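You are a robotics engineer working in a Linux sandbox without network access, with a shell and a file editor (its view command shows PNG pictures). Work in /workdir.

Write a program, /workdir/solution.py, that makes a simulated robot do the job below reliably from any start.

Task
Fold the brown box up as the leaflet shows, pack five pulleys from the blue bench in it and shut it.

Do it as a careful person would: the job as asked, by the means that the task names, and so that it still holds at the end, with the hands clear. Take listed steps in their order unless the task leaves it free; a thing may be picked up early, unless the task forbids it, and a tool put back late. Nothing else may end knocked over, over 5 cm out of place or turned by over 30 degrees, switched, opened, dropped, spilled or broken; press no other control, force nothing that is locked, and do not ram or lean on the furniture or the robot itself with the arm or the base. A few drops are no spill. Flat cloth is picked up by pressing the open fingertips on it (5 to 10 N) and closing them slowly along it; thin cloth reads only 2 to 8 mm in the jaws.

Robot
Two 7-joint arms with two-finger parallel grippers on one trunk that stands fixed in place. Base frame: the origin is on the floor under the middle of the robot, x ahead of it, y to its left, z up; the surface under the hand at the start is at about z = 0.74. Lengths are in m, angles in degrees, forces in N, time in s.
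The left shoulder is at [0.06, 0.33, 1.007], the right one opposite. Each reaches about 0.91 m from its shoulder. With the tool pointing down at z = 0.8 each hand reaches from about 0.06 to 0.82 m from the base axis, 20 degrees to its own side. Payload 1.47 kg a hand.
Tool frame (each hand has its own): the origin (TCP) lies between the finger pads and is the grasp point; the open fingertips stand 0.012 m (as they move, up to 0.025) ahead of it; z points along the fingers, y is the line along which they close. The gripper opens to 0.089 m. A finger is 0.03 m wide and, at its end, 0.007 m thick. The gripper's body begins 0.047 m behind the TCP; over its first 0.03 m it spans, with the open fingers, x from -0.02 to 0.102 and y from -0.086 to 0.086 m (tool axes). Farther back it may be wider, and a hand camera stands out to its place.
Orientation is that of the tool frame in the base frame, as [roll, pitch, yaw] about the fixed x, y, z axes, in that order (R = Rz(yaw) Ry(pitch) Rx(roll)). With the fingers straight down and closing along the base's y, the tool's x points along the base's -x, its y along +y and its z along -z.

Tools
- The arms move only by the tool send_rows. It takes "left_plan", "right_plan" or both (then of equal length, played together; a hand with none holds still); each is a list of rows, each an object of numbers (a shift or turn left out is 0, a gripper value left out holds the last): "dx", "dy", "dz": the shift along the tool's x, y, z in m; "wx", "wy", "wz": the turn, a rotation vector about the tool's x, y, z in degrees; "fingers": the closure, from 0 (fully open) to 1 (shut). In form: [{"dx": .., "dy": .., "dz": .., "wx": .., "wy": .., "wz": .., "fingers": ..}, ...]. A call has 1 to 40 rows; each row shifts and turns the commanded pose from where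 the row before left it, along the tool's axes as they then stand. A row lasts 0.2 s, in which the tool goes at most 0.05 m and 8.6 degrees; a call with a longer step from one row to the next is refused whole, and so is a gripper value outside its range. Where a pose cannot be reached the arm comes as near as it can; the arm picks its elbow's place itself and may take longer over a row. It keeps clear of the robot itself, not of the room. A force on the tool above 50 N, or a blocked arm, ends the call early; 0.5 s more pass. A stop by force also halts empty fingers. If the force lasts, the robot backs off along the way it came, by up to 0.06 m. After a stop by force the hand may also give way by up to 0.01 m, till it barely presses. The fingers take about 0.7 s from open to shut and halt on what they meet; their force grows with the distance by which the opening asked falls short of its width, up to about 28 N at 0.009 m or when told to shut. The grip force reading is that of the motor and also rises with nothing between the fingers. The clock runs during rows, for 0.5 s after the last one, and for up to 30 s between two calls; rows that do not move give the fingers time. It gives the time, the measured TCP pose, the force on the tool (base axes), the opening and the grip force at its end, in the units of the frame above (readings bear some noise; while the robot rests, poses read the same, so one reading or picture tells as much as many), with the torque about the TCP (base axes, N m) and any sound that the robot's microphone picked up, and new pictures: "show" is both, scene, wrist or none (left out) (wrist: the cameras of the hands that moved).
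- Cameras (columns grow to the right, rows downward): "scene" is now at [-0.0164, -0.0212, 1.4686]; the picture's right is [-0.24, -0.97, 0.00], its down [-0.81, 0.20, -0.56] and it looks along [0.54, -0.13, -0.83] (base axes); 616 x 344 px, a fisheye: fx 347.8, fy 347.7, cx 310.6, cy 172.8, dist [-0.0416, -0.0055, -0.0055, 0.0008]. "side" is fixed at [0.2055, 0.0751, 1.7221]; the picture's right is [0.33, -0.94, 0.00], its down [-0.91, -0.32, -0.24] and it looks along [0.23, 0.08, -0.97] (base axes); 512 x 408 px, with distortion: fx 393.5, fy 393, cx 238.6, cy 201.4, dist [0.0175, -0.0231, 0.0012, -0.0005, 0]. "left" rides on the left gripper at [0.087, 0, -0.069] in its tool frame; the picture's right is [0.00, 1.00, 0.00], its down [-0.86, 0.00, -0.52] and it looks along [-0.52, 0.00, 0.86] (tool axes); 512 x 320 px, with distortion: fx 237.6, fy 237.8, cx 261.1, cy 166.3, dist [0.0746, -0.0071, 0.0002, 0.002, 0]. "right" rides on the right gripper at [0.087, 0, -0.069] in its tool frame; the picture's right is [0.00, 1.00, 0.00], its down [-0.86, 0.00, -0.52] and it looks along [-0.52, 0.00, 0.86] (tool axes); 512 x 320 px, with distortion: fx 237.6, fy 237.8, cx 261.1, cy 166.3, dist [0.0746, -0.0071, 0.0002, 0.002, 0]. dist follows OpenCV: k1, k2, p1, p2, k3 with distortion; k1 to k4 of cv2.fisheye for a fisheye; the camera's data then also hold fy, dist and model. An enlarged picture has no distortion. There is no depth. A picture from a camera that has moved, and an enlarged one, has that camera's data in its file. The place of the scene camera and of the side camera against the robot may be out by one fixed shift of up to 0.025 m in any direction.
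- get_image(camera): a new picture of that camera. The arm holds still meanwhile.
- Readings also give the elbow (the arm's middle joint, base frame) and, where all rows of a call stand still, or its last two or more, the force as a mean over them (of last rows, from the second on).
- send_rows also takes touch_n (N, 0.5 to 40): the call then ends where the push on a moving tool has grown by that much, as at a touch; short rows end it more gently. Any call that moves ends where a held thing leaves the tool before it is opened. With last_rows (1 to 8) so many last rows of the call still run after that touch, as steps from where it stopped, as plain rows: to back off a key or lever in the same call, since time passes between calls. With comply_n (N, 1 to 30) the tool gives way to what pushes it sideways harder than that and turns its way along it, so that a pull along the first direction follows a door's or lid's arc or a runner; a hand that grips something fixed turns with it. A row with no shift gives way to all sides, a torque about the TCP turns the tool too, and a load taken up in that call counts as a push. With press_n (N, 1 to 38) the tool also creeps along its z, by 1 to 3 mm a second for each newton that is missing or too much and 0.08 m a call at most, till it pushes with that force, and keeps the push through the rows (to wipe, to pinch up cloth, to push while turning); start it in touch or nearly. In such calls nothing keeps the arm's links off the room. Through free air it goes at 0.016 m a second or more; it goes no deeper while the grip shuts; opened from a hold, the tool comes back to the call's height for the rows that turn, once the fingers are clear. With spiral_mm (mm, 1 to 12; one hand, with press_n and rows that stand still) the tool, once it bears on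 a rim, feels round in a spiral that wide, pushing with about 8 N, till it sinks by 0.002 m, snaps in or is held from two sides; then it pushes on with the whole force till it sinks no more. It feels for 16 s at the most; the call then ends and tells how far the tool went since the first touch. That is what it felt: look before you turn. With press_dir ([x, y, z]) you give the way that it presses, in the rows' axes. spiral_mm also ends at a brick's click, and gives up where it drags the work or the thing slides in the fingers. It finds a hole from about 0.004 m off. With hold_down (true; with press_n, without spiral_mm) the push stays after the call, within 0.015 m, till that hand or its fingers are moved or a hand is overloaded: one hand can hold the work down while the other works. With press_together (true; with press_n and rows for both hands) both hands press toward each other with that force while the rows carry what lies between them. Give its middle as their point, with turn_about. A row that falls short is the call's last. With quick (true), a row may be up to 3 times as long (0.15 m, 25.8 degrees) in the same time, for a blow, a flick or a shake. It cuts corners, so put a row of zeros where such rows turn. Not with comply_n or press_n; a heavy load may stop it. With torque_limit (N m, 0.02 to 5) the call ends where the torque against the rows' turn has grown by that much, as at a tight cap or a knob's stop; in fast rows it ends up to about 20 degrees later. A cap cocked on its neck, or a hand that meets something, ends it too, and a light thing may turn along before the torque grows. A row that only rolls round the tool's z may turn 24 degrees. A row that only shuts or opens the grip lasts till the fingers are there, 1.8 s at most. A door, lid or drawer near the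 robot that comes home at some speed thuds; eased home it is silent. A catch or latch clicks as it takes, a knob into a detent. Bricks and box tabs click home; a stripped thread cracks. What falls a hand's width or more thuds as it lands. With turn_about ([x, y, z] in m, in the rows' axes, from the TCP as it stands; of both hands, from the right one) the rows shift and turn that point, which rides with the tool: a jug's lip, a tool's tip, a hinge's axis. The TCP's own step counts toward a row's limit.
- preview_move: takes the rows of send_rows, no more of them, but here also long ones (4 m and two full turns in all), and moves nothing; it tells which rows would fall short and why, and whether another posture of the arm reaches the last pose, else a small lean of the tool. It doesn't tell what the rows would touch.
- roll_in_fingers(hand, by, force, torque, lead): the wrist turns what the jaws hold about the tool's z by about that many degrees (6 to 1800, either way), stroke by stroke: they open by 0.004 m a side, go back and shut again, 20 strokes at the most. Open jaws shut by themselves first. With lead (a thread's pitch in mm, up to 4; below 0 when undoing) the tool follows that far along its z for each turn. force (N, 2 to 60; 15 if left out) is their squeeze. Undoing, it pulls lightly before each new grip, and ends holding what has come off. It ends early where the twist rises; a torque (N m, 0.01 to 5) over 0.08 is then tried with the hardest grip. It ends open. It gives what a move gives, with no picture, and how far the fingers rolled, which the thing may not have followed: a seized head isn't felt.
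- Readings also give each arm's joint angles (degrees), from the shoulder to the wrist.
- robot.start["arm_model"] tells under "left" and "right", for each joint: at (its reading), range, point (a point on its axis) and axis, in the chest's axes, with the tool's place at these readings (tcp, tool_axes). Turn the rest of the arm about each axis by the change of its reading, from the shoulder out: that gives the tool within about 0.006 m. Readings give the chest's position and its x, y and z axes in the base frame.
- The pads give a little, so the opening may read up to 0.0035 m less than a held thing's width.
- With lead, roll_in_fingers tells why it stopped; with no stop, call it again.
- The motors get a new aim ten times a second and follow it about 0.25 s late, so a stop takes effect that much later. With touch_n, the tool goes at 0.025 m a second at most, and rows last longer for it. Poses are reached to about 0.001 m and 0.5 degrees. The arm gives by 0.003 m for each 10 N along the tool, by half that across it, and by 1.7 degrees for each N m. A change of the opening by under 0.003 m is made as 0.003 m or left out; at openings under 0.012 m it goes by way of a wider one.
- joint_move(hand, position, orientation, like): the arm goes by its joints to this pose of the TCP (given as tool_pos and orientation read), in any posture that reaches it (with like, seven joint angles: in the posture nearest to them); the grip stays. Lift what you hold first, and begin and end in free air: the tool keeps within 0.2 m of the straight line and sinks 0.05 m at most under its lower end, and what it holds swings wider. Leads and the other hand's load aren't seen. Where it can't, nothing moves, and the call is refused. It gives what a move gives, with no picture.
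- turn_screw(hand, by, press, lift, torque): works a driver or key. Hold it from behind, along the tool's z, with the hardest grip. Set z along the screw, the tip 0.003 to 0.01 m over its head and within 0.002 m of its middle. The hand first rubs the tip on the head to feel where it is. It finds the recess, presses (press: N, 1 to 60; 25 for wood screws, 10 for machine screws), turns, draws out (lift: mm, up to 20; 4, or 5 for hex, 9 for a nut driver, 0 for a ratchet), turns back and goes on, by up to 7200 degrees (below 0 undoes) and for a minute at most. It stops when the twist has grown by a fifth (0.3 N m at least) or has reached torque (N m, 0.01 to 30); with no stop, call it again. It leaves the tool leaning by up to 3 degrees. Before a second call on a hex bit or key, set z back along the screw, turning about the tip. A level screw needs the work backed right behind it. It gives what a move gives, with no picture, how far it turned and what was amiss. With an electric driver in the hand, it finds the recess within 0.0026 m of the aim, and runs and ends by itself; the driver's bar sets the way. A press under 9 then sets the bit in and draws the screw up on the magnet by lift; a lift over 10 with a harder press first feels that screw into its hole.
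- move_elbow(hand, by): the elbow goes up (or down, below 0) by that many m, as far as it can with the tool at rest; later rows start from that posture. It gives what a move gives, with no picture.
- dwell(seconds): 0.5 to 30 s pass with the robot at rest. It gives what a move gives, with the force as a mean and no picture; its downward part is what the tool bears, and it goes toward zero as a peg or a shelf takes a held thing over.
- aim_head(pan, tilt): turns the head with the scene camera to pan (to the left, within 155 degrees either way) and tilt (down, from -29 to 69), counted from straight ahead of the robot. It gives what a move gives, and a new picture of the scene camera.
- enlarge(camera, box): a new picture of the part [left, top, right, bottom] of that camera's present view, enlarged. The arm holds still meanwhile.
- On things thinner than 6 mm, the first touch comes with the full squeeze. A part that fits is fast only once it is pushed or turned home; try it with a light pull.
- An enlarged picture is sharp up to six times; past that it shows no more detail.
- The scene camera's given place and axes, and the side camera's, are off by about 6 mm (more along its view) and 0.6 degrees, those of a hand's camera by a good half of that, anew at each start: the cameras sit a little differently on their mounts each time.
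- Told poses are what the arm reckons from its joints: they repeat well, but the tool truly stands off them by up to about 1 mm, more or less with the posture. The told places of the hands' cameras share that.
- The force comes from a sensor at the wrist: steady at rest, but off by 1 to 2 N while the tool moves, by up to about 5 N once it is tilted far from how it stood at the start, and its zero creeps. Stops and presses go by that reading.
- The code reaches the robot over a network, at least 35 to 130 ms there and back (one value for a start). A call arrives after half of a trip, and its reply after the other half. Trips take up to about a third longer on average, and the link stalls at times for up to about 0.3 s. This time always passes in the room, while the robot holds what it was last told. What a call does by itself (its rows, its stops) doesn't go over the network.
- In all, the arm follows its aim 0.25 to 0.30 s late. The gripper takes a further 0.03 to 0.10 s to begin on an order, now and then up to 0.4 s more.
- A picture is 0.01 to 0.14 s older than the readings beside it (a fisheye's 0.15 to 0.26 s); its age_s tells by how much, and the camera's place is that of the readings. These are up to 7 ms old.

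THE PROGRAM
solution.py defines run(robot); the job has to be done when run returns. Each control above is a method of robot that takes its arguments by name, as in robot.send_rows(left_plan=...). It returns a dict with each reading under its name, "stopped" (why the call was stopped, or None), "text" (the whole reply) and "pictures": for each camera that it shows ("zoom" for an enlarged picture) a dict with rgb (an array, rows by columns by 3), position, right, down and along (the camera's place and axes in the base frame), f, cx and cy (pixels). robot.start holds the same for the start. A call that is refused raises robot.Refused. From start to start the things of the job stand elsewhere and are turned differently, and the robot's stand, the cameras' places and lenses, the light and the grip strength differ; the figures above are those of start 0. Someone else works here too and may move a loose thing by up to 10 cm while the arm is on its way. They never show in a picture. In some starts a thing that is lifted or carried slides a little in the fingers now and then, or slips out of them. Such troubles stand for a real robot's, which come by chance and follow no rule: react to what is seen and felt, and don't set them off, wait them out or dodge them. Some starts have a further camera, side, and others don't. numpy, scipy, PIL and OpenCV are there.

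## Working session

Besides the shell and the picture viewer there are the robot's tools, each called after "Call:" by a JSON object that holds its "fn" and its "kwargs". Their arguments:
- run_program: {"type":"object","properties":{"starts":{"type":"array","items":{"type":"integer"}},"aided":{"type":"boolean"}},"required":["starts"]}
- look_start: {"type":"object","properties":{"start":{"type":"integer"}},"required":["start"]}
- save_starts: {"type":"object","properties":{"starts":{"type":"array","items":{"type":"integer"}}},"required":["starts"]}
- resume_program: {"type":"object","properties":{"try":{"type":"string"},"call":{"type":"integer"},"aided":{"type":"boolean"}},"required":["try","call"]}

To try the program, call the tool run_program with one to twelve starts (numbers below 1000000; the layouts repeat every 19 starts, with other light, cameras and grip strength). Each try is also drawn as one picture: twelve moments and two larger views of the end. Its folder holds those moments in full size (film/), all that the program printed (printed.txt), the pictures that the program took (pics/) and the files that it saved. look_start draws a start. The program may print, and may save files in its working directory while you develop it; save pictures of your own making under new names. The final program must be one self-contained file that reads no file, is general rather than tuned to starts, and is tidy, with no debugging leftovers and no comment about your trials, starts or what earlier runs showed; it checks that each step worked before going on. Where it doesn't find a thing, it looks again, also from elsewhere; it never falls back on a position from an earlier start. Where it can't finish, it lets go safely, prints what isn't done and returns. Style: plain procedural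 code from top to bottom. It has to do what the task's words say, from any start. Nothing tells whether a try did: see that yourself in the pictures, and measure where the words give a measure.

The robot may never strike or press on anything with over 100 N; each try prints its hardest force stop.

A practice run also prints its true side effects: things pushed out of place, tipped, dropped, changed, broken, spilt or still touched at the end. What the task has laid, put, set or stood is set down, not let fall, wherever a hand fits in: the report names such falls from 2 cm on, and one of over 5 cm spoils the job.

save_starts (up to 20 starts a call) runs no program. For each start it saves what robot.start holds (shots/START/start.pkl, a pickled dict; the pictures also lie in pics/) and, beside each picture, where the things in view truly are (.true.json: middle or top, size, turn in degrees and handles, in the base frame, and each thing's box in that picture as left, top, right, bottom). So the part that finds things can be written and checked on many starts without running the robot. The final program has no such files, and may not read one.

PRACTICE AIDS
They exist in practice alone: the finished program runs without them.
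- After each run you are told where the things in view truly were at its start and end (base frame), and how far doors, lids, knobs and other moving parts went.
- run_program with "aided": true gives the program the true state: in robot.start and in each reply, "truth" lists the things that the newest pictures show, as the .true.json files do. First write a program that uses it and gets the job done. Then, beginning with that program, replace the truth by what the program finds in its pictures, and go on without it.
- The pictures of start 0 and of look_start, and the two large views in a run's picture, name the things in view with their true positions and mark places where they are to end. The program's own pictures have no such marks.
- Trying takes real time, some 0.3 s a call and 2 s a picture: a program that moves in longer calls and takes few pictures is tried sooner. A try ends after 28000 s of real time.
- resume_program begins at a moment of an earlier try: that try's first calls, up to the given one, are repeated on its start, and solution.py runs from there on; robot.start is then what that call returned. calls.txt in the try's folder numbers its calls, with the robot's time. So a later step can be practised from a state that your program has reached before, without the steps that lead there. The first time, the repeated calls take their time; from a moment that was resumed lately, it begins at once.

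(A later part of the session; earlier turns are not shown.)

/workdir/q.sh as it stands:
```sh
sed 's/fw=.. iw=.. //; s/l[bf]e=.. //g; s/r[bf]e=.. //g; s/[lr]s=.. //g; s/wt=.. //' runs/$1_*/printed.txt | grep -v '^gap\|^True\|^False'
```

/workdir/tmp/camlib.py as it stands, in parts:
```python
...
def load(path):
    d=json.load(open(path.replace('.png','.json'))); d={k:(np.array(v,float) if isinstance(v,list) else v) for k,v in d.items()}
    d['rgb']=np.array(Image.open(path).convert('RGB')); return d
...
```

```bash
cd /workdir; sh q.sh 043 | grep -v ' t [0-9]' | cut -c1-120 | tail -22; echo; sh q.sh 046 | grep -v ' t [0-9]' | cut -c1-120 | head -8; sed -n '/^def run/,$p' runs/046_start0/solution.py; grep -v ' t [0-9]' runs/030_start0/printed.txt | cut -c1-140 | head -22; python - <<'E'
import json,glob
for t in json.load(open('shots/0/pics/000_side.true.json')) if isinstance(json.load(open('shots/0/pics/000_side.true.json')),list) else json.load(open('shots/0/pics/000_side.true.json'))['things']: print(t['name'],end='; ')
E
```

```text
pinch 0.0027
held [0.403, 0.116, 0.741] 2.0
up bw=87 [0.403, 0.116, 0.741] 2.0
free [0.403, 0.116, 0.741] 2.0
pinch 0.0027
twist llw=95 lf=-7 [0.403, 0.116, 0.741] 2.0
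free [0.403, 0.116, 0.741] 2.0
pinch 0.0027
twist rlw=95 [0.403, 0.116, 0.741] 2.0
free [0.403, 0.116, 0.741] 2.0
pinch 0.0032
twist lf=74 [0.403, 0.116, 0.741] 2.0
laid lf=75 [0.403, 0.116, 0.741] 2.0
free lf=39 [0.4, 0.111, 0.741] 1.0
pinned bw=8 llw=52 lf=39 rlw=52 [0.401, 0.113, 0.755] 1.0
peak bw=8 llw=52 lf=39 rlw=158 [0.401, 0.113, 0.755] 1.0
set bw=8 llw=52 lf=39 rlw=93 [0.401, 0.113, 0.755] 1.0
peak bw=8 llw=160 lf=39 rlw=93 [0.401, 0.113, 0.755] 1.0
set bw=8 llw=94 lf=39 rlw=93 [0.401, 0.113, 0.755] 1.0
peak bw=8 llw=94 lf=160 rlw=93 [0.401, 0.113, 0.755] 1.0
set bw=8 llw=94 lf=95 rlw=93 [0.401, 0.113, 0.755] 1.0
free bw=9 llw=94 lf=94 rlw=93 [0.397, 0.104, 0.741] 1.0

 bw=8 llw=94 lf=39 rlw=93 [0.401, 0.113, 0.755] 1.0
peak bw=8 llw=94 lf=104 rlw=93 [0.401, 0.113, 0.755] 1.0
set bw=8 llw=94 lf=60 rlw=93 [0.401, 0.113, 0.755] 1.0
free bw=9 llw=94 lf=60 rlw=93 [0.398, 0.105, 0.741] 1.0
[array([ 0.322, -0.21 ]), array([ 0.591, -0.139]), array([ 0.549, -0.219]), array([ 0.38 , -0.144]), array([ 0.502, -0.1
Traceback (most recent call last):
def run(robot):
    begin(robot); look('',"side,scene");set_box(0.401,0.113,1.0)
    press_over("left", np.array([0, LID_END, CARD / 2]), V, grip_axes(180, 0, 25), 105)
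    move("left", [moved("left", [0, 0.06, 0.08])])
    lift_hand("right", 0.1)
    look('free','side,scene');true_box()
    pack()
    lift_lid()
    shut_lid()
  [0.404, 0.184, 0.742] 0.0
scored bw=2 fw=0 lbe=0 ls=1 rbe=1 rs=16 [0.403, 0.183, 0.741] 0.0
peak bw=2 fw=0 lbe=-51 lfe=-51 ls=152 rbe=1 rs=16 [0.404, 0.184, 0.741] 0.0
near bw=2 fw=0 lbe=-24 lfe=-24 ls=88 rbe=1 rs=16 [0.402, 0.184, 0.741] 0.0
peak bw=2 fw=0 lfe=-24 ls=88 rbe=-25 rfe=-25 rs=145 [0.403, 0.186, 0.741] 0.0
far bw=2 fw=0 lfe=-24 ls=88 rbe=-10 rfe=-10 rs=85 [0.403, 0.186, 0.741] 0.0
ear bw=2 fw=0 lfe=-24 ls=88 rbe=152 rfe=-10 rs=81 [0.403, 0.186, 0.741] 0.0
ear bw=2 fw=0 lbe=150 lfe=-24 ls=87 rfe=-10 rs=81 [0.403, 0.186, 0.741] 0.0
back ears bw=2 lbe=86 lfe=-24 ls=86 rfe=-10 rs=81 [0.4, 0.179, 0.741] 0.0
ear bw=1 lbe=86 lid=0 rbe=86 rfe=139 rlw=1 rs=83 [0.4, 0.179, 0.743] 0.0
stand bw=1 fw=-1 lbe=86 rbe=86 rfe=79 rlw=1 rs=92 [0.398, 0.179, 0.743] -1.0
ear bw=1 fw=-1 lbe=86 lfe=136 ls=86 rbe=86 [0.398, 0.179, 0.743] -1.0
stand bw=0 fw=-1 lbe=86 lfe=77 llw=0 ls=92 rbe=86 [0.403, 0.18, 0.742] 1.0
front ears bw=1 fw=-1 lbe=86 lfe=77 llw=0 ls=89 lid=-1 rbe=86 rs=85 [0.402, 0.18, 0.742] 1.0
pinch 0.0032
tilt bw=3 fw=41 iw=0 lfe=79 ls=84 rbe=86 rfe=86 rs=90 wt=1 [0.402, 0.158, 0.805] 2.0
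scored bw=3 fw=16 iw=0 lbe=86 lfe=76 rbe=86 rfe=79 rlw=1 rs=85 wt=0 [0.403, 0.18, 0.741] 1.0
up bw=3 fw=84 iw=6 lbe=86 lfe=88 rbe=86 rfe=88 rs=81 wt=7 [0.403, 0.18, 0.741] 1.0
30 bw=3 fw=92 iw=11 lbe=86 lfe=104 rbe=86 rfe=104 rs=81 wt=13 [0.403, 0.18, 0.741] 1.0
60 bw=3 fw=93 iw=12 lbe=86 lfe=107 rbe=86 rfe=108 rs=81 wt=25 [0.403, 0.18, 0.741] 1.0
90 bw=3 fw=93 iw=11 lbe=86 lfe=106 rbe=86 rfe=106 rs=81 wt=40 [0.403, 0.18, 0.741] 1.0
0.042 bw=3 fw=92 iw=6 lbe=86 lfe=105 ls=80 rbe=86 rfe=105 rs=80 wt=35 [0.403, 0.18, 0.741] 1.0
brown box; pulley; brown box inside; pulley; pulley; pulley; pulley; brown box left side; brown box inner wall; brown box left front ear; brown box front wall; brown box left back ear; brown box back wall; brown box wall top; brown box right side; brown box right front ear; 
```

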